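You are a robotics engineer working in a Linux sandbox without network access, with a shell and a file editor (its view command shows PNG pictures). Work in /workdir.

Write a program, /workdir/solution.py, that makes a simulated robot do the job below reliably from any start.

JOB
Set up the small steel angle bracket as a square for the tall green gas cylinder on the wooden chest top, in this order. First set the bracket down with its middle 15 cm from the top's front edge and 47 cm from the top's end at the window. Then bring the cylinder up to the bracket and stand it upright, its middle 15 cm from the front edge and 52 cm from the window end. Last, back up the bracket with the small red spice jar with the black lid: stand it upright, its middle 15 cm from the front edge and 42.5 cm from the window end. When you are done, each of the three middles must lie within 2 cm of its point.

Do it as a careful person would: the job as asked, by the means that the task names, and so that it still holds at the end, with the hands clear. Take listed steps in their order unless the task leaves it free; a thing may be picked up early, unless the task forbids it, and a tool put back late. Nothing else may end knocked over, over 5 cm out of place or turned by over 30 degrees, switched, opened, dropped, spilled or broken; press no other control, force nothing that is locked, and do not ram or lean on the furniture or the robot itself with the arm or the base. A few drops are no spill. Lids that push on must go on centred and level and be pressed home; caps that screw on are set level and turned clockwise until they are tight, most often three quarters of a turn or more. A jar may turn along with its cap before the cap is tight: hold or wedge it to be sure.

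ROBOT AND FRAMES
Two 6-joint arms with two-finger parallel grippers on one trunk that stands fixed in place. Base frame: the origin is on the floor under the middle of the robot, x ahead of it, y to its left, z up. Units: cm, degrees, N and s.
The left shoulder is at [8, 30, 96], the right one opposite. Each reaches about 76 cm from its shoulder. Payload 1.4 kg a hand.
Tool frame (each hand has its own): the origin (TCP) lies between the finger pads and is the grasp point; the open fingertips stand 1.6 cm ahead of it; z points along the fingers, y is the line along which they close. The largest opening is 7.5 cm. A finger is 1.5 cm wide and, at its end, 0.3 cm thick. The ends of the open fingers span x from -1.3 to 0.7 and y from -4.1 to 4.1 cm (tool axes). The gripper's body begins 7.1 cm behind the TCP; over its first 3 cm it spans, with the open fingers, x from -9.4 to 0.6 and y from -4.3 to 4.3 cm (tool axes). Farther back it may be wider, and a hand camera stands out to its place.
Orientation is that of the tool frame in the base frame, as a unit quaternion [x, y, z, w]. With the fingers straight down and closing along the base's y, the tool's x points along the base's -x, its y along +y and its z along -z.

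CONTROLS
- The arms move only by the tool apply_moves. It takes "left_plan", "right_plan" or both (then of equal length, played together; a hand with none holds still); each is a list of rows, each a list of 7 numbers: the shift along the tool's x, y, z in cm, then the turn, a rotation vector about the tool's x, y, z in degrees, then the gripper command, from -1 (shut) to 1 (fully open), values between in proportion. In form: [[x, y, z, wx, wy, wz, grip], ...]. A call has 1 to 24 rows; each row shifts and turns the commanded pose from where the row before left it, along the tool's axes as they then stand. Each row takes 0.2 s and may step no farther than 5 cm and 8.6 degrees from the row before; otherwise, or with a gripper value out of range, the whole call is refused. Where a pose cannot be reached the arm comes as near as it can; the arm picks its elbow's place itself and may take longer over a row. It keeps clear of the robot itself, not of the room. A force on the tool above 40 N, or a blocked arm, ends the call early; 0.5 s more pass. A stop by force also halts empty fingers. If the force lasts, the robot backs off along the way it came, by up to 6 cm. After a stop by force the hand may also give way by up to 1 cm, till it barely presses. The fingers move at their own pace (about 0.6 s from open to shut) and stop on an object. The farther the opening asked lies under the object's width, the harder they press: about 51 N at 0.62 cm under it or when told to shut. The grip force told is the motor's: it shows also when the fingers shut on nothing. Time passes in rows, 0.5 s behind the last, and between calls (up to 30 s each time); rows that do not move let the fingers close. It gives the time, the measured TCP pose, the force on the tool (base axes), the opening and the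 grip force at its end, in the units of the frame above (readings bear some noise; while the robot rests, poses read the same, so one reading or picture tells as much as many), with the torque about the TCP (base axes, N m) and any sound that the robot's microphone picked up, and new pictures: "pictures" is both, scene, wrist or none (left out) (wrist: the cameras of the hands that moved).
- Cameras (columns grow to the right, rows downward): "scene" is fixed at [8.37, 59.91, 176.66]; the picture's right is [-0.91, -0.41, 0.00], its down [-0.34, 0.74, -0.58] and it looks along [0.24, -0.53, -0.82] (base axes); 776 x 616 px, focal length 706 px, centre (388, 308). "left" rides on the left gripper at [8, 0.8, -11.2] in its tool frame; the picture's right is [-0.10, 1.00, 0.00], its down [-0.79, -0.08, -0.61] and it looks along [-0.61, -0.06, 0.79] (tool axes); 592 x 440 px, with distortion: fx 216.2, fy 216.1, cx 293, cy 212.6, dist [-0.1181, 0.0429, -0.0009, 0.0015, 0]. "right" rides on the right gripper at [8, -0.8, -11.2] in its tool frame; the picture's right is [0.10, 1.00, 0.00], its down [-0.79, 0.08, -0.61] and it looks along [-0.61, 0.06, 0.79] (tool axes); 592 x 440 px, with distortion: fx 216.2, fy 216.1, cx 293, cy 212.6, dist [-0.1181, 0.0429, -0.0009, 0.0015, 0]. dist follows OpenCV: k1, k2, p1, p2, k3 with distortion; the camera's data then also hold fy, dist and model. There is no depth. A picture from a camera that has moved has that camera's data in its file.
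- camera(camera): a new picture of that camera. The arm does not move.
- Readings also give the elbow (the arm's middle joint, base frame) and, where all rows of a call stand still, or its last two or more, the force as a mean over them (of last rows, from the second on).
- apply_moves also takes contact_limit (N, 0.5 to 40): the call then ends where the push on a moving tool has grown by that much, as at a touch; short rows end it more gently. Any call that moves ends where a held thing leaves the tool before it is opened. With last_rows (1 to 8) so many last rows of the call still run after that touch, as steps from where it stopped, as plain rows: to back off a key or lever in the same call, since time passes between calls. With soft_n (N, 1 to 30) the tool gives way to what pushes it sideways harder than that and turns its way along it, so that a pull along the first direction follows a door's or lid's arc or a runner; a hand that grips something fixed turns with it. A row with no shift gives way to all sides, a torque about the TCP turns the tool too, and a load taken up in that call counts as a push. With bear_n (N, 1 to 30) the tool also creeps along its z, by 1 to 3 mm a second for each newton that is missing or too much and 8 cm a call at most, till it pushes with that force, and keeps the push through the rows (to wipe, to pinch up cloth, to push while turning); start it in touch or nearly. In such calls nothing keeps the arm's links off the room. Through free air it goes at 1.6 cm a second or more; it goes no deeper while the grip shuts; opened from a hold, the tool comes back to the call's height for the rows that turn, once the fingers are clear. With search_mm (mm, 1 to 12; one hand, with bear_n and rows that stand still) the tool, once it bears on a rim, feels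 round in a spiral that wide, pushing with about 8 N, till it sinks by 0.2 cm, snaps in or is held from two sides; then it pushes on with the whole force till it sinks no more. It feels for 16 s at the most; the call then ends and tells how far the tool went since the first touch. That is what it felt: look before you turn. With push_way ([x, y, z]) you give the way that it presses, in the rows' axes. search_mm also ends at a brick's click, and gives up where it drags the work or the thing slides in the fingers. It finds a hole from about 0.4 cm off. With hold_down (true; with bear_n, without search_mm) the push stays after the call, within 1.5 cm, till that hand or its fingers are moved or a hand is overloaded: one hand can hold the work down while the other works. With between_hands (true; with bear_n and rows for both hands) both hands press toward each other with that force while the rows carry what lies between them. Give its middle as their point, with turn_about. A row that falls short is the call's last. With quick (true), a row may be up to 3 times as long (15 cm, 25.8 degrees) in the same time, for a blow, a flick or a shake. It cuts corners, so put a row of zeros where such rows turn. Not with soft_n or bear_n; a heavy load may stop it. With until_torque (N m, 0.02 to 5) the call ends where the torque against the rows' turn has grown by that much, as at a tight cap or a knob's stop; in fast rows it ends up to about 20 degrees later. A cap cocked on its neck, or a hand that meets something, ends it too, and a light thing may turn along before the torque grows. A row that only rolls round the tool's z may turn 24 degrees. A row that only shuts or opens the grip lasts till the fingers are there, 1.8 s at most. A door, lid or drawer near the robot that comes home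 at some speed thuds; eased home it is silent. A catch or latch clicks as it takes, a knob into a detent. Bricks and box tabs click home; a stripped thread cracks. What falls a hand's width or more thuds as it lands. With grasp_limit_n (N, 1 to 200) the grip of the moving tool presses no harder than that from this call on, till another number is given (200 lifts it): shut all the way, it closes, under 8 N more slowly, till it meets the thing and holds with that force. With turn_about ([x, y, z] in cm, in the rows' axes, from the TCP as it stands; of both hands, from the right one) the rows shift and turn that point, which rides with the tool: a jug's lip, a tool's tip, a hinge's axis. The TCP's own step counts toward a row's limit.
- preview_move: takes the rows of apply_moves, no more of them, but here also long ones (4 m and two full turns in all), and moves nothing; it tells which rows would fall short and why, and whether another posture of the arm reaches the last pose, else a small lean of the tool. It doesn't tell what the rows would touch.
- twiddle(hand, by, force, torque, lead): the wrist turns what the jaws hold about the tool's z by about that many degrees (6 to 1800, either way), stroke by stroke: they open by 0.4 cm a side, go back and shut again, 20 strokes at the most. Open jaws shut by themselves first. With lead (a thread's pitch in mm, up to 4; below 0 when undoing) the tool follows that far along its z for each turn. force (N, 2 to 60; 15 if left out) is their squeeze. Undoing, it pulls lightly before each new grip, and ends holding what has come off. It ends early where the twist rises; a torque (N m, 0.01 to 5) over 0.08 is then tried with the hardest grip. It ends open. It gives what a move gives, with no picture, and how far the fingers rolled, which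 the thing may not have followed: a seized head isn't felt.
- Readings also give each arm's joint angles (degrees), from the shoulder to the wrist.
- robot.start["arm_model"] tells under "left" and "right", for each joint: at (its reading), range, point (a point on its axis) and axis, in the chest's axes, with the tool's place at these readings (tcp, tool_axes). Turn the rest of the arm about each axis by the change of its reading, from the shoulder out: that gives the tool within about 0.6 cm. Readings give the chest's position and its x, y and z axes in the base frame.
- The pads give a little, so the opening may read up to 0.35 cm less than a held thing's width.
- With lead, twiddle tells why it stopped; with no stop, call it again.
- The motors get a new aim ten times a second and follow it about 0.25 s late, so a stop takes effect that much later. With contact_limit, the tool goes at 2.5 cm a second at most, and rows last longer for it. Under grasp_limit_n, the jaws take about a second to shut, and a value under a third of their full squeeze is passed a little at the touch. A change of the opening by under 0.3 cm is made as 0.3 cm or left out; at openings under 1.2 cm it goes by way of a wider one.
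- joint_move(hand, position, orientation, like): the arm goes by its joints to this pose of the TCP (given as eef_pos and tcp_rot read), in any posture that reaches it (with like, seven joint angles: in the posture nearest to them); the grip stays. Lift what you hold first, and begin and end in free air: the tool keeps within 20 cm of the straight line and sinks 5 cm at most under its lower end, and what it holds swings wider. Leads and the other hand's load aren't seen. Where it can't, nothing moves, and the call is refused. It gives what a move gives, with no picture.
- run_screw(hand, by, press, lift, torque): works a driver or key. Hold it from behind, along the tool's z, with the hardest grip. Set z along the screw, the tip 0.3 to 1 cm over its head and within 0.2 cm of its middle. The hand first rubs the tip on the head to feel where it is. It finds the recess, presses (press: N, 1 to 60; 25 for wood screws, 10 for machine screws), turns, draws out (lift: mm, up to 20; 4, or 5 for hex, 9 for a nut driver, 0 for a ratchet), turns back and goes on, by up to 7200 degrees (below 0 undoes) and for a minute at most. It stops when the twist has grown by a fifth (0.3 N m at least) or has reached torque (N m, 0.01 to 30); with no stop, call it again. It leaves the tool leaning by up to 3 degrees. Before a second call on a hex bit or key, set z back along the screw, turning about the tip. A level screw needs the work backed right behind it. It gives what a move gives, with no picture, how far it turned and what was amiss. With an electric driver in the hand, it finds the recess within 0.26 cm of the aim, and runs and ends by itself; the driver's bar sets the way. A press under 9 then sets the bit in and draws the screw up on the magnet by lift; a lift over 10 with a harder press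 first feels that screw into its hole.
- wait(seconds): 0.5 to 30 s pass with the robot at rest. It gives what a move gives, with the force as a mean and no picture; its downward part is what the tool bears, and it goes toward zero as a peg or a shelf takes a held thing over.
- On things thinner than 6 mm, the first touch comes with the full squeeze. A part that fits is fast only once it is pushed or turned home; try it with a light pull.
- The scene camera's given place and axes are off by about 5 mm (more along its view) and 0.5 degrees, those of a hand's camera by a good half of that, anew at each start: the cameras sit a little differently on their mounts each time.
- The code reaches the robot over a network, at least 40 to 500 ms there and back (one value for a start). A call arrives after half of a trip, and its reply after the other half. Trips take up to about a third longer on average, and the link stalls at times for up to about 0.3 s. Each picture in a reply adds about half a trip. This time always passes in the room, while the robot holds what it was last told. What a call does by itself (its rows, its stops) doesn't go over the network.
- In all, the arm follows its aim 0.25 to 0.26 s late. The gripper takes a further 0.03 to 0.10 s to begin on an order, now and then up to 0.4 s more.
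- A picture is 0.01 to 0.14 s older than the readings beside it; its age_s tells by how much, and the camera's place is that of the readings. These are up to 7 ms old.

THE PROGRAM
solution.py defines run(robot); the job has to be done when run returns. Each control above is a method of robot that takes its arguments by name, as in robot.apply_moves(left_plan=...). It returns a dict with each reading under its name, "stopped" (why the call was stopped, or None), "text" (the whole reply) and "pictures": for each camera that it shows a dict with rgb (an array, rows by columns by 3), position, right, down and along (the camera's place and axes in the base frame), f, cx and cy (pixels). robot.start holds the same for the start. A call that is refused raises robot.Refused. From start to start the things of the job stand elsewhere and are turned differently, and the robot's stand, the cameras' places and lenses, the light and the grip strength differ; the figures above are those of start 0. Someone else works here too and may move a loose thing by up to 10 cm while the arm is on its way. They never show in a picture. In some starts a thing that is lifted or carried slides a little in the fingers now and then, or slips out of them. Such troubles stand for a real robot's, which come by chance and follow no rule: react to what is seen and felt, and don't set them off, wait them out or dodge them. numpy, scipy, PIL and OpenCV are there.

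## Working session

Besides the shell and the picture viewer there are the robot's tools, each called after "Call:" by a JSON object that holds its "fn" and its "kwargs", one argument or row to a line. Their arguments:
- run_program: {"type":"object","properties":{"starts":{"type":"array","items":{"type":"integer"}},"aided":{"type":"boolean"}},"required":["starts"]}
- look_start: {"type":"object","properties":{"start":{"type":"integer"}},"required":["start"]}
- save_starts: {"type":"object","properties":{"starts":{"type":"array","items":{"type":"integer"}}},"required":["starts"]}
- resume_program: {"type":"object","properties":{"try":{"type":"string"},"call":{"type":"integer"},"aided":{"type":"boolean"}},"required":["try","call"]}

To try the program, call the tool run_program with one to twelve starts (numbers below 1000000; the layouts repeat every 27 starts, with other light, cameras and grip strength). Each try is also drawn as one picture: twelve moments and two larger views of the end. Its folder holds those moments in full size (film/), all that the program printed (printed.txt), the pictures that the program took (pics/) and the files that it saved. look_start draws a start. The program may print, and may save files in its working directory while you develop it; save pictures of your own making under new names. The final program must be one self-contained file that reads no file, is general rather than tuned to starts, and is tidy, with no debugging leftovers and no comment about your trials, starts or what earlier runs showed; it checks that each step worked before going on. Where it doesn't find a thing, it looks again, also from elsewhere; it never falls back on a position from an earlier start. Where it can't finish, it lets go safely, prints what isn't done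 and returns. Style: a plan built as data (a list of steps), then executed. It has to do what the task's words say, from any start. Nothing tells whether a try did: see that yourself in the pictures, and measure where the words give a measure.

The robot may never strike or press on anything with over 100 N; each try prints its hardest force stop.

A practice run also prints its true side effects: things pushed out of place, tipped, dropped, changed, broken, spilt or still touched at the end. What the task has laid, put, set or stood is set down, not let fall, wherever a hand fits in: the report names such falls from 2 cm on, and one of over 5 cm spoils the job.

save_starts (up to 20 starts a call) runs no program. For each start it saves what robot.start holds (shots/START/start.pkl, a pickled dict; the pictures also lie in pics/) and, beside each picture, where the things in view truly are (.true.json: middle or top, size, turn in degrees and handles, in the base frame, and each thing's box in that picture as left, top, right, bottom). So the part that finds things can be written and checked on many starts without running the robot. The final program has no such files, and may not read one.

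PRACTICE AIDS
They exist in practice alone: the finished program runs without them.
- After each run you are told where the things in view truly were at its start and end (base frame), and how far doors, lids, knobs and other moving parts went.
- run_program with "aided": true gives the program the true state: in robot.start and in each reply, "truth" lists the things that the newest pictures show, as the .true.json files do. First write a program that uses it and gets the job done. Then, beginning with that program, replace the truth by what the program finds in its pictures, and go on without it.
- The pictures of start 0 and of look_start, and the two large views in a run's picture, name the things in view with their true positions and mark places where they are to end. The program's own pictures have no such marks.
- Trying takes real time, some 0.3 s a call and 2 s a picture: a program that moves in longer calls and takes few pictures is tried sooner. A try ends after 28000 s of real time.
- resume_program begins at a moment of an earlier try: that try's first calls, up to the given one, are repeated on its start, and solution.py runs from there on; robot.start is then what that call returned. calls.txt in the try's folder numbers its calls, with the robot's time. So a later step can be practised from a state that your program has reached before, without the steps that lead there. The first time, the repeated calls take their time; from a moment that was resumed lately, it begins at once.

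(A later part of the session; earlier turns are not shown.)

Call:
{"fn": "run_program", "kwargs": {
  "starts": [5,108,109,112,114,115],
  "aided": true
}}

```text
start 5: the program ran to its end; ended at 131 s after 75 calls; force stops 0; side effects: none; picture: runs/012_start5/film.png
truly, at the start (base frame, cm): angle bracket middle [51.1, -15.6, 90.0], turned 32.0 degrees; canning chest top top [60.0, -5.0, 88.5], turned -90.0 degrees; soda gas cylinder middle [55.6, 10.4, 98.2], turned 88.0 degrees; paprika jar middle [55.1, -23.3, 92.2], turned -171.0 degrees; spare wooden knob middle [55.0, 23.0, 89.8], turned 90.0 degrees; right canning chest top drawer middle [53.3, -30.0, 69.3], slid to 0.0 (shut 0.0, open 17.5); left canning chest top drawer middle [53.3, 20.0, 69.3], slid to 0.0 (shut 0.0, open 17.5)
truly, at the end (base frame, cm): angle bracket middle [58.3, -8.8, 90.0], turned 0.0 degrees; soda gas cylinder middle [58.0, -4.4, 98.2], turned 76.0 degrees; paprika jar middle [58.2, -13.3, 92.2], turned -145.0 degrees; spare wooden knob middle [55.0, 23.0, 89.8], turned 90.0 degrees
truly, parts that move: right canning chest top drawer slides from 0 (shut) to 175 (open) mm: 0 at the start, 0 to 0 on the way, 0 at the end; left canning chest top drawer slides from 0 (shut) to 175 (open) mm: 0 at the start, 0 to 0 on the way, 0 at the end
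Trying again: the angle bracket does not come down.
Done: the bracket, the cylinder and the jar stand at their points.

start 108: the program ran to its end; ended at 425 s after 234 calls; force stops 0; side effects: none; picture: runs/012_start108/film.png
truly, at the start (base frame, cm): angle bracket middle [42.0, -10.2, 90.0], turned 90.0 degrees; canning chest top top [50.0, 0.0, 88.5], turned -90.0 degrees; soda gas cylinder middle [44.1, 12.8, 98.2], turned -96.0 degrees; paprika jar middle [44.7, -17.5, 92.2], turned -19.0 degrees; spare wooden knob middle [43.0, 29.8, 89.8], turned 90.0 degrees; right canning chest top drawer middle [43.3, -25.0, 69.3], slid to 0.0 (shut 0.0, open 17.5); left canning chest top drawer middle [43.3, 25.0, 69.3], slid to 0.0 (shut 0.0, open 17.5)
truly, at the end (base frame, cm): angle bracket middle [49.3, -4.0, 90.0], turned 96.0 degrees; canning chest top top [50.0, 0.0, 88.5], turned -90.0 degrees; soda gas cylinder middle [48.3, 0.8, 98.2], turned -107.0 degrees; paprika jar middle [41.2, -14.8, 92.2], turned -73.0 degrees; spare wooden knob middle [43.0, 29.8, 89.8], turned 90.0 degrees; left canning chest top drawer middle [43.3, 25.0, 69.3], slid to 0.0 (shut 0.0, open 17.5); right canning chest top drawer middle [43.3, -25.0, 69.3], slid to 0.0 (shut 0.0, open 17.5)
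truly, parts that move: right canning chest top drawer slides from 0 (shut) to 175 (open) mm: 0 at the start, 0 to 0 on the way, 0 at the end; left canning chest top drawer slides from 0 (shut) to 175 (open) mm: 0 at the start, 0 to 0 on the way, 0 at the end
Trying again: the angle bracket is not where it was.
Not done: the angle bracket at 15 cm from the front edge and 47 cm from the window end.
Not done: the gas cylinder at 15 cm from the front edge and 52 cm from the window end.
Not done: the spice jar at 15 cm from the front edge and 42.5 cm from the window end.

start 109: the program ran to its end; ended at 130 s after 70 calls; force stops 0; side effects: none; picture: runs/012_start109/film.png
truly, at the start (base frame, cm): angle bracket middle [47.0, -13.6, 90.0], turned 90.0 degrees; canning chest top top [55.0, 0.0, 88.5], turned -90.0 degrees; soda gas cylinder middle [50.6, 12.3, 98.2], turned -77.0 degrees; paprika jar middle [51.5, -19.4, 92.2], turned -92.0 degrees; spare wooden knob middle [48.0, 26.4, 89.8], turned 90.0 degrees; left canning chest top drawer middle [48.3, 25.0, 69.3], slid to 0.0 (shut 0.0, open 17.5); right canning chest top drawer middle [48.3, -25.0, 69.3], slid to 0.0 (shut 0.0, open 17.5)
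truly, at the end (base frame, cm): angle bracket middle [53.0, -3.6, 90.0], turned 90.0 degrees; canning chest top top [55.0, 0.0, 88.5], turned -90.0 degrees; soda gas cylinder middle [53.1, 1.4, 98.2], turned -88.0 degrees; paprika jar middle [53.2, -8.2, 92.2], turned -80.0 degrees; spare wooden knob middle [48.0, 26.4, 89.8], turned 90.0 degrees; left canning chest top drawer middle [48.3, 25.0, 69.3], slid to 0.0 (shut 0.0, open 17.5); right canning chest top drawer middle [48.3, -25.0, 69.3], slid to 0.0 (shut 0.0, open 17.5)
truly, parts that move: left canning chest top drawer slides from 0 (shut) to 175 (open) mm: 0 at the start, 0 to 0 on the way, 0 at the end; right canning chest top drawer slides from 0 (shut) to 175 (open) mm: 0 at the start, 0 to 0 on the way, 0 at the end
Done: the bracket, the cylinder and the jar stand at their points.

start 112: the program ran to its end; ended at 123 s after 70 calls; force stops 0; side effects: none; picture: runs/012_start112/film.png
truly, at the start (base frame, cm): angle bracket middle [44.4, -10.9, 90.0], turned 99.0 degrees; canning chest top top [55.0, 0.0, 88.5], turned -90.0 degrees; soda gas cylinder middle [49.4, 20.9, 98.2], turned 180.0 degrees; paprika jar middle [49.4, -15.7, 92.2], turned -172.0 degrees; spare wooden knob middle [45.7, 28.0, 89.8], turned 90.0 degrees; right canning chest top drawer middle [48.3, -25.0, 69.3], slid to 0.0 (shut 0.0, open 17.5); left canning chest top drawer middle [48.3, 25.0, 69.3], slid to 0.0 (shut 0.0, open 17.5)
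truly, at the end (base frame, cm): angle bracket middle [52.6, -4.1, 90.0], turned 90.0 degrees; canning chest top top [55.0, 0.0, 88.5], turned -90.0 degrees; soda gas cylinder middle [52.7, 0.7, 98.2], turned 159.0 degrees; paprika jar middle [53.1, -8.3, 92.2], turned -165.0 degrees; spare wooden knob middle [45.7, 28.0, 89.8], turned 90.0 degrees; left canning chest top drawer middle [48.3, 25.0, 69.3], slid to 0.0 (shut 0.0, open 17.5); right canning chest top drawer middle [48.3, -25.0, 69.3], slid to 0.0 (shut 0.0, open 17.5)
truly, parts that move: right canning chest top drawer slides from 0 (shut) to 175 (open) mm: 0 at the start, 0 to 0 on the way, 0 at the end; left canning chest top drawer slides from 0 (shut) to 175 (open) mm: 0 at the start, 0 to 0 on the way, 0 at the end
Done: the bracket, the cylinder and the jar stand at their points.

start 114: the program ran to its end; ended at 300 s after 169 calls; force stops 0; side effects: gas cylinder tipped; picture: runs/012_start114/film.png
truly, at the start (base frame, cm): angle bracket middle [43.6, -16.5, 90.0], turned 74.0 degrees; canning chest top top [50.0, -5.0, 88.5], turned -90.0 degrees; soda gas cylinder middle [49.4, 8.3, 98.2], turned -96.0 degrees; paprika jar middle [45.2, -23.9, 92.2], turned -1.0 degrees; spare wooden knob middle [41.1, 23.0, 89.8], turned 90.0 degrees; left canning chest top drawer middle [43.3, 20.0, 69.3], slid to 0.0 (shut 0.0, open 17.5); right canning chest top drawer middle [43.3, -30.0, 69.3], slid to 0.0 (shut 0.0, open 17.5)
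truly, at the end (base frame, cm): angle bracket middle [47.8, -8.8, 90.0], turned 90.0 degrees; canning chest top top [50.0, -5.0, 88.5], turned -90.0 degrees; soda gas cylinder middle [39.7, 14.3, 91.4], turned -122.0 degrees; paprika jar middle [45.2, -23.9, 92.2], turned -1.0 degrees; spare wooden knob middle [41.1, 23.0, 89.8], turned 90.0 degrees; right canning chest top drawer middle [43.3, -30.0, 69.3], slid to 0.0 (shut 0.0, open 17.5); left canning chest top drawer middle [43.3, 20.0, 69.3], slid to 0.0 (shut 0.0, open 17.5)
truly, parts that move: left canning chest top drawer slides from 0 (shut) to 175 (open) mm: 0 at the start, 0 to 0 on the way, 0 at the end; right canning chest top drawer slides from 0 (shut) to 175 (open) mm: 0 at the start, 0 to 0 on the way, 0 at the end
Trying again: the left hand was stopped: stopped in row 7 (left hand): the held thing left the tool; the commanded pose is now the measured one.
Trying again: the gas cylinder is out of sight.
Trying again: the gas cylinder is out of sight.
Trying again: the gas cylinder is out of sight.
Trying again: the gas cylinder is out of sight.
Trying again: the gas cylinder is out of sight.
Trying again: the gas cylinder is out of sight.
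Trying again: the gas cylinder is out of sight.
Trying again: the gas cylinder is out of sight.
Trying again: the gas cylinder is out of sight.
Trying again: the gas cylinder is out of sight.
Not done: the gas cylinder at 15 cm from the front edge and 52 cm from the window end.
Not done: the spice jar at 15 cm from the front edge and 42.5 cm from the window end.

start 115: the program ran to its end; ended at 145 s after 78 calls; force stops 0; side effects: none; picture: runs/012_start115/film.png
truly, at the start (base frame, cm): angle bracket middle [39.8, -17.1, 90.0], turned -140.0 degrees; canning chest top top [50.0, -5.0, 88.5], turned -90.0 degrees; soda gas cylinder middle [43.6, 18.0, 98.2], turned 95.0 degrees; paprika jar middle [45.2, -26.3, 92.2], turned 81.0 degrees; spare wooden knob middle [43.0, 25.0, 89.8], turned 90.0 degrees; right canning chest top drawer middle [43.3, -30.0, 69.3], slid to 0.0 (shut 0.0, open 17.5); left canning chest top drawer middle [43.3, 20.0, 69.3], slid to 0.0 (shut 0.0, open 17.5)
truly, at the end (base frame, cm): angle bracket middle [47.7, -9.1, 90.0], turned 178.0 degrees; canning chest top top [50.0, -5.0, 88.5], turned -90.0 degrees; soda gas cylinder middle [48.0, -4.2, 98.2], turned 74.0 degrees; paprika jar middle [48.3, -13.3, 92.2], turned 98.0 degrees; spare wooden knob middle [43.0, 25.0, 89.8], turned 90.0 degrees; right canning chest top drawer middle [43.3, -30.0, 69.3], slid to 0.0 (shut 0.0, open 17.5); left canning chest top drawer middle [43.3, 20.0, 69.3], slid to 0.0 (shut 0.0, open 17.5)
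truly, parts that move: right canning chest top drawer slides from 0 (shut) to 175 (open) mm: 0 at the start, 0 to 0 on the way, 0 at the end; left canning chest top drawer slides from 0 (shut) to 175 (open) mm: 0 at the start, 0 to 0 on the way, 0 at the end
Trying again: the angle bracket is not where it was.
Done: the bracket, the cylinder and the jar stand at their points.
```

```bash
cd /workdir; sed -n '/^#2[6-9] \|^#[34][0-9] /,+2p' runs/012_start114/trace.txt | cut -c1-250 | head -70
```

```text
#26 t44.5 move.follow l n12 p[42.4, 11.02, 104.99] F[0.3, 1.2, 0.9] w7.5 g0.1  
#27 t45.3 approach.look l n1 p[42.47, 10.98, 105.03] F[-1.6, 1.8, -0.5] w7.5 g0.0  
      lerr[-0.17 1.00 -0.54][0.25 1.07 0.01]
#28 t47.1 move.follow l n5 p[45.87, 9.82, 102.85] F[-4.0, 2.1, -1.8] w7.5 g0.0  
#29 t47.8 approach.look l n1 p[45.9, 9.84, 102.87] F[-3.2, 1.0, -1.0] w7.5 g0.1  
      lerr[-0.26 0.79 -0.57][0.41 1.04 -0.16]
#30 t49.6 move.follow l n5 p[49.94, 8.25, 100.7] F[-4.9, 1.6, -0.8] w7.5 g0.0  
#31 t50.4 approach.look l n1 p[49.94, 8.25, 100.71] F[-4.4, 1.3, -1.2] w7.5 g0.0  
      lerr[-0.16 0.66 -0.55][0.33 0.91 -0.17]
#32 t52.2 grip.set_opening l n4 p[49.98, 8.15, 100.71] F[-3.4, 1.1, 0.0] w5.68 g59.2  
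#33 t55.1 move.follow l n7 p[51.69, 7.26, 108.21] F[0.2, -0.2, 0.3] w1.38 g59.3 stopped in row 7 (left hand): the held thing left the tool; the commanded pose is now the measured one 
#34 t58.4 move.follow l n13 p[53.87, 5.79, 108.15] F[-2.4, 1.7, 8.7] w1.38 g58.7  
#35 t60.1 let_go.set_opening l n4 p[53.28, 6.2, 104.48] F[-1.3, 0.3, 2.6] w2.94 g1.1  
#36 t62.7 move.follow l n10 p[44.94, 10.18, 105.01] F[3.2, -0.9, 0.5] w2.92 g0.0  
#37 t65.9 move.follow l n13 p[21.42, 31.28, 101.21] F[0.7, -2.2, -0.7] w2.92 g0.1  
#38 t66.6 survey.look l n1 p[21.42, 31.29, 101.22] F[0.2, -1.4, -0.9] w2.92 g0.0  
#38 t66.6 survey.look r n1 p[22.28, -32.57, 102.26] F[0.1, 0.4, 0.4] w1.75 g0.1  
      lerr[-0.29 0.67 -0.07][-0.59 0.95 0.37] rerr[-0.19 0.66 0.11][0.62 -0.21 -1.75]
#39 t69.5 move.follow r n9 p[35.25, -16.23, 103.35] F[-0.4, -2.3, 0.0] w1.75 g0.1  
#40 t70.3 survey.look r n1 p[35.25, -16.23, 103.35] F[-1.7, -1.9, -1.9] w1.75 g0.2  
      rerr[-0.18 0.65 0.08][0.85 0.02 -1.40]
#41 t73.0 move.follow r n9 p[22.21, -32.9, 101.98] F[0.4, 1.5, -1.8] w1.75 g0.1  
#42 t76.6 move.follow l n14 p[34.7, 5.97, 103.73] F[-2.5, 3.2, -2.2] w2.92 g0.0  
#43 t77.3 survey.look l n1 p[34.71, 5.97, 103.74] F[-0.9, 2.9, -2.7] w2.92 g0.0  
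#44 t80.9 move.follow l n13 p[22.59, 31.35, 102.26] F[0.9, -1.2, 2.6] w2.92 g0.1  
#45 t82.7 move.follow r n6 p[35.47, -33.4, 103.57] F[-3.4, -1.6, -3.4] w1.75 g0.2  
#46 t83.4 survey.look r n1 p[35.49, -33.38, 103.52] F[-2.0, -1.0, -2.1] w1.75 g0.0  
#47 t85.5 move.follow r n6 p[22.39, -32.61, 102.1] F[2.1, 1.4, 1.7] w1.75 g0.1  
#48 t87.4 approach.set_opening l n4 p[22.58, 31.38, 102.24] F[0.0, -0.9, 0.8] w7.45 g0.1  
#49 t89.4 move.follow l n7 p[30.93, 17.73, 104.38] F[0.7, 1.5, 2.6] w7.45 g0.0  
```

```bash
cd /workdir; cut -c1-230 runs/012_start108/trace.txt | head -190 | tail -150
```

```text
#24 t42.1 check_hold.look l n1 p[44.71, 12.9, 100.51] F[-0.1, -0.2, -7.6] w5.73 g50.6  
      lerr[-0.82 1.43 0.57][0.84 -1.97 0.10] hold[1.51 0.00 0.64] lean1.0 under1.18
      cyli* e[-0.16 0.15 0.12] TILT1 @[44.1, 12.8, 99.3] jar e[-0.11 0.01 0.05] @[44.7, -17.5, 92.2] brac e[0.21 -0.34 0.00] y-1 @[49.3, -4.0, 90.0]
#25 t44.5 move.follow l n7 p[46.49, 7.1, 100.83] F[-4.9, 3.3, -6.9] w5.73 g50.6  
#26 t45.4 check_hold.look l n1 p[46.49, 7.11, 100.85] F[-3.9, 2.7, -7.1] w5.73 g50.4  
      lerr[-0.78 1.51 0.51][0.86 -1.99 0.40] hold[1.54 0.00 0.61] lean0.2 under1.53
      cyli* e[-0.16 0.15 0.14] @[45.9, 7.1, 99.6] jar e[-0.10 0.10 0.05] @[44.7, -17.5, 92.2] brac e[0.14 -0.23 0.00] y0 @[49.3, -4.0, 90.0]
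#27 t47.9 move.follow l n7 p[48.64, 0.88, 100.79] F[-6.5, 4.9, -8.7] w5.73 g50.8  
#28 t48.7 check_hold.look l n1 p[48.65, 0.88, 100.81] F[-4.2, 3.6, -7.3] w5.73 g50.6  
      lerr[-0.77 1.47 0.42][0.70 -1.93 0.39] hold[1.52 0.00 0.62] lean0.4 under1.42
      cyli* e[-0.19 0.02 0.14] @[48.1, 0.9, 99.5] jar e[-0.18 0.07 0.05] @[44.7, -17.5, 92.2] brac e[0.16 -0.14 0.00] y-7 @[49.3, -4.0, 90.0]
#29 t51.2 move.follow l n7 p[48.98, 1.03, 99.26] F[-1.8, 0.9, 2.6] w5.73 g50.6  
#30 t52.0 check_hold.look l n1 p[48.97, 1.03, 99.28] F[1.0, 0.1, 3.0] w5.73 g50.5  
      lerr[-0.75 1.30 0.65][0.26 -2.27 0.11] hold[1.56 -0.00 0.60] lean0.4 under0.06
      cyli* e[-0.03 0.19 0.08] @[48.3, 0.7, 98.2] jar e[-0.07 0.04 0.05] @[44.7, -17.5, 92.2] brac e[0.18 0.08 0.00] y-10 @[49.3, -4.0, 90.0]
#31 t54.1 let_go.set_opening l n4 p[48.97, 1.04, 99.26] F[1.0, -0.5, 1.6] w7.35 g0.1  
#32 t56.8 move.follow l n10 p[42.35, 5.38, 103.29] F[5.9, -3.5, 2.0] w7.35 g0.0  
#33 t60.1 move.follow l n13 p[22.38, 30.35, 101.59] F[1.7, -1.9, 0.5] w7.35 g0.0  
#34 t61.0 survey.look l n1 p[22.4, 30.35, 101.64] F[0.0, -1.8, -2.4] w7.35 g0.0  
#34 t61.0 survey.look r n1 p[22.42, -33.65, 102.33] F[-0.2, 0.9, -1.6] w2.22 g0.2  
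      lerr[-0.49 1.67 0.40][1.36 -2.09 -0.63] rerr[-0.38 1.67 -0.22][-0.65 0.66 2.01]
      cyli e[-0.08 -0.11 0.00] @[48.3, 0.8, 98.2] jar e[-0.11 -0.04 0.05] @[44.7, -17.5, 92.2] brac e[0.05 0.04 0.00] y-5 @[49.3, -4.0, 90.0] knob e[-0.07 -0.30 0.00]
#35 t64.0 approach.set_opening r n4 p[22.44, -33.63, 102.33] F[0.0, 0.2, 0.1] w6.99 g0.0  
#36 t66.5 move.follow r n9 p[37.9, -19.85, 99.61] F[-1.1, -1.6, 0.7] w6.99 g0.0  
#37 t67.4 approach.look r n1 p[37.9, -19.85, 99.58] F[-1.3, -1.3, 0.4] w6.99 g0.0  
      rerr[-0.28 1.33 -0.37][-2.20 0.25 1.47]
      cyli e[-0.08 -0.11 0.00] @[48.3, 0.8, 98.2] jar e[-0.11 -0.04 0.05] @[44.7, -17.5, 92.2] brac e[0.12 0.11 0.00] y1 @[49.3, -4.0, 90.0]
#38 t69.2 move.follow r n4 p[40.8, -18.75, 97.03] F[-2.2, -1.4, -0.3] w6.99 g0.1  
#39 t70.1 approach.look r n1 p[40.8, -18.76, 97.04] F[-2.2, -1.6, -0.8] w6.99 g0.0  
      rerr[-0.27 1.26 -0.36][-2.23 0.21 1.29]
      cyli e[-0.08 -0.11 0.00] @[48.3, 0.8, 98.2] jar e[-0.14 -0.04 0.05] @[44.7, -17.5, 92.2] brac e[0.12 0.11 0.00] y1 @[49.3, -4.0, 90.0]
#40 t72.1 move.follow r n5 p[44.5, -17.34, 94.04] F[-3.7, -2.0, 0.6] w6.99 g0.1  
#41 t73.0 approach.look r n1 p[44.5, -17.34, 94.05] F[-3.7, -1.7, -0.2] w6.99 g0.1  
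      rerr[-0.25 1.25 -0.40][-2.30 0.24 1.32]
      cyli e[-0.08 -0.11 0.00] @[48.3, 0.8, 98.2] jar e[-0.18 -0.02 0.05] @[44.7, -17.5, 92.2] brac e[0.11 0.11 0.00] y0 @[49.3, -4.0, 90.0]
#42 t75.0 grip.set_opening r n4 p[44.72, -17.26, 94.24] F[-2.8, -1.2, -0.1] w4.29 g51.7  
#43 t77.1 move.follow r n7 p[44.76, -17.23, 95.7] F[0.1, -1.1, -2.6] w4.29 g50.5  
#44 t77.9 check_hold.look r n1 p[44.77, -17.22, 95.71] F[-0.1, -1.0, -3.3] w4.29 g50.9  
      rerr[-0.26 1.25 -0.39][-2.35 0.25 1.39] hold[1.38 -0.00 0.88] lean0.7 under1.39
      cyli e[-0.08 -0.11 0.00] @[48.3, 0.8, 98.2] jar* e[-0.22 -0.10 -0.03] TILT1 @[44.8, -17.5, 93.7] brac e[0.11 0.11 0.00] y0 @[49.3, -4.0, 90.0]
#45 t80.0 move.follow r n5 p[46.41, -12.55, 95.88] F[-3.5, -2.5, -2.0] w4.29 g51.1  
#46 t80.9 check_hold.look r n1 p[46.41, -12.54, 95.89] F[-3.2, -1.7, -1.8] w4.29 g50.8  
      rerr[-0.18 1.21 -0.43][-2.38 0.02 1.30] hold[1.38 -0.00 0.88] lean0.5 under1.58
      cyli e[-0.08 -0.11 0.00] @[48.3, 0.8, 98.2] jar* e[-0.19 0.01 -0.06] TILT1 @[46.5, -12.9, 93.9] brac e[0.11 0.09 0.00] y-0 @[49.3, -4.0, 90.0]
#47 t82.9 move.follow r n5 p[48.01, -8.05, 95.95] F[-6.5, -3.8, -3.5] w4.29 g51.1  
#48 t83.8 check_hold.look r n1 p[48.01, -8.04, 95.97] F[-4.3, -3.0, -1.1] w4.29 g50.7  
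      rerr[-0.13 1.14 -0.40][-2.40 -0.18 1.23] hold[1.38 -0.00 0.88] lean0.2 under1.64
      cyli e[-0.08 -0.10 0.00] @[48.3, 0.8, 98.2] jar* e[-0.15 -0.10 -0.00] TILT1 @[48.1, -8.4, 93.9] brac e[0.24 0.07 0.00] y-2 @[49.3, -4.0, 90.0]
#49 t86.5 move.follow r n8 p[48.07, -7.97, 94.25] F[0.5, 0.1, 4.1] w4.29 g51.0  
#50 t87.3 check_hold.look r n1 p[48.07, -7.96, 94.25] F[0.1, -0.2, 3.0] w4.29 g51.3  
      rerr[-0.15 1.14 -0.38][-2.53 -0.22 1.35] hold[1.38 -0.00 0.88] lean0.6 under-0.03
      cyli e[-0.08 -0.10 0.00] @[48.3, 0.8, 98.2] jar* e[-0.18 -0.11 -0.06] TILT1 @[48.2, -8.3, 92.3] brac? e[0.24 0.07 0.00] y-2 @[49.3, -4.0, 90.0]
#51 t89.9 let_go.set_opening r n4 p[48.02, -8.01, 93.99] F[-0.5, -1.0, 1.3] w5.91 g0.0  
#52 t92.5 move.follow r n10 p[41.92, -11.46, 99.42] F[5.5, 3.1, 2.0] w5.91 g0.0  
#53 t95.7 move.follow r n12 p[22.26, -33.46, 102.25] F[1.7, 1.6, -3.1] w5.91 g0.1  
#54 t96.5 survey.look l n1 p[22.45, 30.39, 101.78] F[-1.2, -0.9, -1.0] w7.35 g0.0  
#54 t96.5 survey.look r n1 p[22.23, -33.48, 102.25] F[0.6, 1.9, -1.5] w5.91 g0.0  
      lerr[-0.50 1.68 0.37][1.29 -2.04 -0.55] rerr[-0.35 1.65 -0.23][-0.71 0.61 2.13]
      cyli e[-0.09 -0.11 0.00] @[48.3, 0.8, 98.2] jar e[-0.14 -0.06 0.05] @[48.2, -8.3, 92.2] brac e[0.09 -0.18 0.00] y-8 @[49.3, -4.0, 90.0] knob e[-0.07 -0.30 0.00]
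#55 t99.7 approach.set_opening r n4 p[22.22, -33.4, 102.37] F[-1.3, 0.3, -2.5] w6.99 g0.0  
#56 t102.8 move.follow r n12 p[41.57, -11.57, 99.95] F[-4.7, -3.9, -2.7] w6.99 g0.1  
#57 t103.7 approach.look r n1 p[41.57, -11.56, 99.95] F[-1.7, -2.5, -0.6] w6.99 g0.1  
      rerr[-0.19 1.23 -0.45][-2.38 -0.05 1.48]
      cyli e[-0.08 -0.10 0.00] @[48.3, 0.8, 98.2] jar e[-0.10 -0.03 0.05] @[48.2, -8.3, 92.2] brac? e[0.09 -0.18 0.00] y-8 @[49.3, -4.0, 90.0]
#58 t106.1 move.follow r n5 p[44.49, -9.67, 97.38] F[-5.9, -2.9, -0.9] w6.99 g0.0  
#59 t107.0 approach.look r n1 p[44.49, -9.67, 97.39] F[-2.6, -2.6, -0.4] w6.99 g0.0  
      rerr[-0.17 1.17 -0.44][-2.50 -0.13 1.46]
      cyli e[-0.09 -0.09 0.00] @[48.3, 0.8, 98.2] jar e[-0.13 -0.09 0.05] @[48.2, -8.3, 92.2] brac e[0.17 -0.10 0.00] y-7 @[49.3, -4.0, 90.0]
#60 t109.1 move.follow r n5 p[47.89, -8.07, 94.19] F[-4.8, -2.3, 0.5] w6.99 g0.0  
#61 t109.9 approach.look r n1 p[47.89, -8.07, 94.2] F[-4.0, -2.9, -0.1] w6.99 g0.1  
      rerr[-0.21 1.21 -0.41][-2.49 -0.12 1.61]
      cyli e[-0.08 -0.10 0.00] @[48.3, 0.8, 98.2] jar e[-0.14 -0.08 0.05] @[48.2, -8.3, 92.2] brac? e[0.17 -0.10 0.00] y-7 @[49.3, -4.0, 90.0]
#62 t112.0 grip.set_opening r n4 p[47.91, -8.08, 94.21] F[-3.8, -2.1, -0.9] w4.29 g51.3  
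#63 t114.0 move.follow r n7 p[47.94, -8.1, 95.59] F[0.5, -0.4, -3.2] w4.29 g51.1  
#64 t114.9 check_hold.look r n1 p[47.95, -8.1, 95.59] F[-0.1, -0.3, -3.2] w4.29 g51.1  
      rerr[-0.24 1.13 -0.52][-2.61 0.11 1.48] hold[1.15 0.00 1.07] lean0.5 under1.31
      cyli e[-0.09 -0.11 0.00] @[48.3, 0.8, 98.2] jar* e[-0.27 -0.12 -0.02] @[48.3, -8.3, 93.6] brac e[0.21 -0.02 0.00] y-3 @[49.3, -4.0, 90.0]
#65 t117.0 move.follow r n5 p[48.31, -12.86, 95.62] F[5.1, 2.0, -0.1] w4.29 g51.4  
#66 t117.9 check_hold.look r n1 p[48.31, -12.86, 95.61] F[4.1, 1.6, -0.6] w4.29 g51.2  
      rerr[-0.27 1.33 -0.43][-2.41 0.16 1.80] hold[1.15 0.00 1.07] lean0.1 under1.36
      cyli e[-0.09 -0.09 0.00] @[48.3, 0.8, 98.2] jar* e[-0.22 -0.11 0.02] @[48.6, -12.9, 93.6] brac e[0.11 0.05 0.00] y-2 @[49.3, -4.0, 90.0]
#67 t120.2 move.follow r n6 p[48.92, -17.95, 95.71] F[3.8, 2.5, 0.0] w4.29 g50.4  
#68 t121.1 check_hold.look r n1 p[48.92, -17.96, 95.7] F[3.4, 1.5, -1.3] w4.29 g51.4  
      rerr[-0.31 1.37 -0.42][-2.33 0.47 1.70] hold[1.15 0.00 1.07] lean0.3 under1.48
      cyli e[-0.10 -0.07 0.00] @[48.3, 0.8, 98.2] jar* e[-0.15 -0.08 -0.05] @[49.1, -18.0, 93.8] brac e[0.06 0.06 0.00] y1 @[49.3, -4.0, 90.0]
#69 t123.6 move.follow r n7 p[49.05, -17.79, 94.14] F[-2.8, -1.8, 0.9] w4.29 g51.1  
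#70 t124.5 check_hold.look r n1 p[49.05, -17.79, 94.15] F[-2.9, -1.8, 1.9] w4.29 g50.7  
      rerr[-0.24 1.24 -0.33][-2.25 0.33 1.34] hold[1.15 0.00 1.07] lean0.7 under-0.01
      cyli e[-0.12 -0.09 0.00] @[48.3, 0.8, 98.2] jar* e[-0.22 -0.00 -0.03] TILT1 @[49.4, -18.0, 92.3] brac e[0.05 0.12 0.00] y-0 @[49.3, -4.0, 90.0]
#71 t126.5 let_go.set_opening r n4 p[49.05, -17.78, 94.14] F[-2.7, -1.3, 1.7] w5.88 g0.0  
#72 t129.3 move.follow r n10 p[42.3, -19.82, 99.5] F[-0.4, 1.9, -1.5] w5.88 g0.1  
#73 t132.0 move.follow r n10 p[22.22, -33.53, 102.16] F[0.9, 1.2, -2.2] w5.88 g0.0  
#74 t132.9 survey.look l n1 p[22.49, 30.38, 101.84] F[-0.5, -0.8, 0.0] w7.35 g0.1  
#74 t132.9 survey.look r n1 p[22.22, -33.54, 102.16] F[1.2, 2.0, -2.4] w5.88 g0.0  
      lerr[-0.47 1.73 0.39][1.38 -2.11 -0.50] rerr[-0.34 1.65 -0.21][-0.71 0.58 2.13]
      cyli e[-0.08 -0.12 0.00] @[48.3, 0.8, 98.2] jar e[-0.18 -0.00 0.05] @[49.4, -18.0, 92.2] brac e[0.01 0.05 0.00] y0 @[49.3, -4.0, 90.0] knob e[-0.07 -0.30 0.00]
#75 t136.2 approach.set_opening r n4 p[22.18, -33.48, 102.29] F[-0.2, -0.9, -1.2] w6.99 g0.2  
#76 t138.9 move.follow r n10 p[42.38, -20.12, 99.88] F[1.6, 0.4, 0.6] w6.99 g0.0  
#77 t139.8 approach.look r n1 p[42.42, -20.08, 99.91] F[-0.7, -1.3, -1.2] w6.99 g0.1  
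      rerr[-0.25 1.28 -0.34][-2.16 0.31 1.45]
      cyli e[-0.08 -0.11 0.00] @[48.3, 0.8, 98.2] jar e[-0.13 -0.01 0.05] @[49.4, -18.0, 92.2] brac e[0.06 0.04 0.00] y1 @[49.3, -4.0, 90.0]
#78 t141.9 move.follow r n5 p[45.49, -18.88, 97.34] F[-3.4, -1.6, -1.2] w6.99 g0.2  
#79 t142.8 approach.look r n1 p[45.49, -18.88, 97.34] F[-3.2, -1.8, -1.2] w6.99 g0.1  
      rerr[-0.26 1.28 -0.37][-2.23 0.36 1.56]
      cyli e[-0.07 -0.11 0.00] @[48.3, 0.8, 98.2] jar e[-0.16 0.01 0.05] @[49.4, -18.0, 92.2] brac e[0.07 0.08 0.00] y1 @[49.3, -4.0, 90.0]
#80 t144.8 move.follow r n5 p[49.1, -17.65, 94.21] F[-3.6, -1.7, 0.9] w6.99 g0.0  
#81 t145.7 approach.look r n1 p[49.1, -17.65, 94.22] F[-3.2, -1.0, 0.8] w6.99 g0.0  
      rerr[-0.26 1.21 -0.36][-2.23 0.44 1.36]
      cyli e[-0.07 -0.12 0.00] @[48.3, 0.8, 98.2] jar e[-0.16 -0.04 0.05] @[49.4, -18.0, 92.2] brac e[0.07 0.08 0.00] y1 @[49.3, -4.0, 90.0]
#82 t148.2 grip.set_opening r n4 p[49.14, -17.67, 94.24] F[-3.7, -0.7, -0.1] w4.29 g50.4  
#83 t150.3 move.follow r n7 p[49.19, -17.68, 95.64] F[0.1, 0.6, -3.5] w4.29 g51.0  
#84 t151.1 check_hold.look r n1 p[49.2, -17.67, 95.64] F[1.3, -0.6, -3.4] w4.29 g51.0  
      rerr[-0.29 1.24 -0.43][-2.33 0.55 1.46] hold[1.20 0.00 1.10] lean0.0 under1.37
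      cyli e[-0.06 -0.13 0.00] @[48.3, 0.8, 98.2] jar* e[-0.13 -0.05 0.02] TILT1 @[49.4, -17.9, 93.6] brac e[0.07 0.08 0.00] y1 @[49.3, -4.0, 90.0]
#85 t153.2 move.follow r n5 p[48.55, -13.04, 95.93] F[-3.5, -1.8, -1.5] w4.29 g51.4  
#86 t154.1 check_hold.look r n1 p[48.56, -13.03, 95.93] F[-2.6, -1.9, -0.6] w4.29 g51.5  
      rerr[-0.21 1.17 -0.41][-2.40 0.23 1.44] hold[1.20 0.00 1.10] lean0.1 under1.66
      cyli e[-0.05 -0.12 0.00] @[48.3, 0.8, 98.2] jar* e[-0.19 -0.04 0.01] @[48.9, -13.3, 93.9] brac e[0.08 0.05 0.00] y0 @[49.3, -4.0, 90.0]
#87 t156.2 move.follow r n5 p[47.7, -8.23, 95.81] F[-3.6, -2.6, -1.5] w4.29 g50.7  
#88 t157.1 check_hold.look r n1 p[47.7, -8.23, 95.82] F[-3.5, -1.6, -1.8] w4.29 g50.8  
      rerr[-0.12 1.08 -0.42][-2.47 -0.08 1.33] hold[1.20 0.00 1.10] lean0.4 under1.52
      cyli e[-0.06 -0.13 0.00] @[48.3, 0.8, 98.2] jar* e[-0.12 -0.12 -0.01] TILT1 @[48.0, -8.5, 93.8] brac e[0.23 0.04 0.00] y-2 @[49.3, -4.0, 90.0]
#89 t159.6 move.follow r n7 p[47.84, -8.12, 94.23] F[-0.9, -0.7, 3.3] w4.29 g51.0  
#90 t160.4 check_hold.look r n1 p[47.84, -8.11, 94.23] F[0.2, -0.3, 3.1] w4.29 g51.4  
      rerr[-0.11 1.12 -0.40][-2.48 -0.17 1.37] hold[1.20 0.00 1.10] lean0.7 under-0.03
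      cyli e[-0.05 -0.16 0.00] @[48.3, 0.8, 98.2] jar* e[-0.12 -0.08 -0.05] TILT1 @[48.2, -8.4, 92.3] brac e[0.32 0.03 0.00] y-4 @[49.3, -4.0, 90.0]
#91 t162.5 let_go.set_opening r n4 p[47.79, -8.18, 94.02] F[-0.9, -0.2, 0.9] w5.91 g0.1  
#92 t165.2 move.follow r n10 p[41.77, -11.61, 99.6] F[3.4, 2.5, 0.5] w5.91 g0.0  
#93 t168.3 move.follow r n12 p[22.18, -33.56, 102.27] F[-0.3, 2.4, -2.6] w5.91 g0.0  
#94 t169.2 survey.look l n1 p[22.49, 30.38, 101.87] F[0.5, 0.1, -0.2] w7.35 g0.0  
#94 t169.2 survey.look r n1 p[22.18, -33.57, 102.27] F[0.2, 1.5, -2.0] w5.91 g0.0  
      lerr[-0.50 1.70 0.37][1.28 -2.02 -0.53] rerr[-0.30 1.64 -0.21][-0.67 0.52 2.13]
      cyli e[-0.05 -0.16 0.00] @[48.3, 0.8, 98.2] jar e[-0.15 -0.06 0.05] @[48.3, -8.4, 92.2] brac e[0.16 -0.25 0.00] y-10 @[49.3, -4.0, 90.0] knob e[-0.07 -0.30 0.00]
#95 t172.4 approach.set_opening r n4 p[22.18, -33.57, 102.31] F[0.6, -0.7, -0.9] w6.99 g0.2  
#96 t175.5 move.follow r n12 p[42.6, -12.94, 100.0] F[-5.7, -2.9, -2.8] w6.99 g0.2  
#97 t176.4 approach.look r n1 p[42.59, -12.92, 100.01] F[-2.8, -0.9, -2.5] w6.99 g0.0  
      rerr[-0.16 1.26 -0.39][-1.97 -0.40 1.32]
      cyli e[-0.06 -0.14 0.00] @[48.3, 0.8, 98.2] jar e[-0.15 -0.06 0.05] @[48.3, -8.4, 92.2] brac? e[0.16 -0.25 0.00] y-10 @[49.3, -4.0, 90.0]
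#98 t178.4 move.follow r n5 p[45.0, -10.81, 97.25] F[-3.2, -2.1, -1.2] w6.99 g0.1  
#99 t179.3 approach.look r n1 p[45.0, -10.8, 97.25] F[-4.1, -2.1, -0.2] w6.99 g0.1  
      rerr[-0.15 1.18 -0.35][-2.12 -0.50 1.33]
      cyli e[-0.06 -0.14 0.00] @[48.3, 0.8, 98.2] jar e[-0.16 -0.08 0.05] @[48.3, -8.4, 92.2] brac? e[0.16 -0.25 0.00] y-10 @[49.3, -4.0, 90.0]
#100 t181.3 move.follow r n5 p[47.81, -8.01, 94.15] F[-4.3, -1.5, -1.1] w6.99 g0.1  
#101 t182.2 approach.look r n1 p[47.81, -8.01, 94.15] F[-3.7, -0.8, -0.1] w6.99 g0.1  
      rerr[-0.13 1.12 -0.41][-2.14 -0.41 1.39]
      cyli e[-0.04 -0.06 0.00] @[48.3, 0.8, 98.2] jar e[-0.14 -0.13 0.05] @[48.3, -8.4, 92.2] brac? e[0.16 -0.25 0.00] y-10 @[49.3, -4.0, 90.0]
#102 t184.2 grip.set_opening r n4 p[47.85, -7.97, 94.17] F[-4.0, -1.2, -0.1] w4.29 g50.7  
#103 t186.3 move.follow r n7 p[47.96, -7.99, 95.54] F[0.2, -0.1, -3.6] w4.29 g51.1  
#104 t187.1 check_hold.look r n1 p[47.96, -7.99, 95.55] F[-0.3, 0.8, -3.4] w4.29 g50.8  
      rerr[-0.19 1.20 -0.46][-2.16 -0.35 1.46] hold[1.17 -0.00 1.04] lean0.7 under1.25
```

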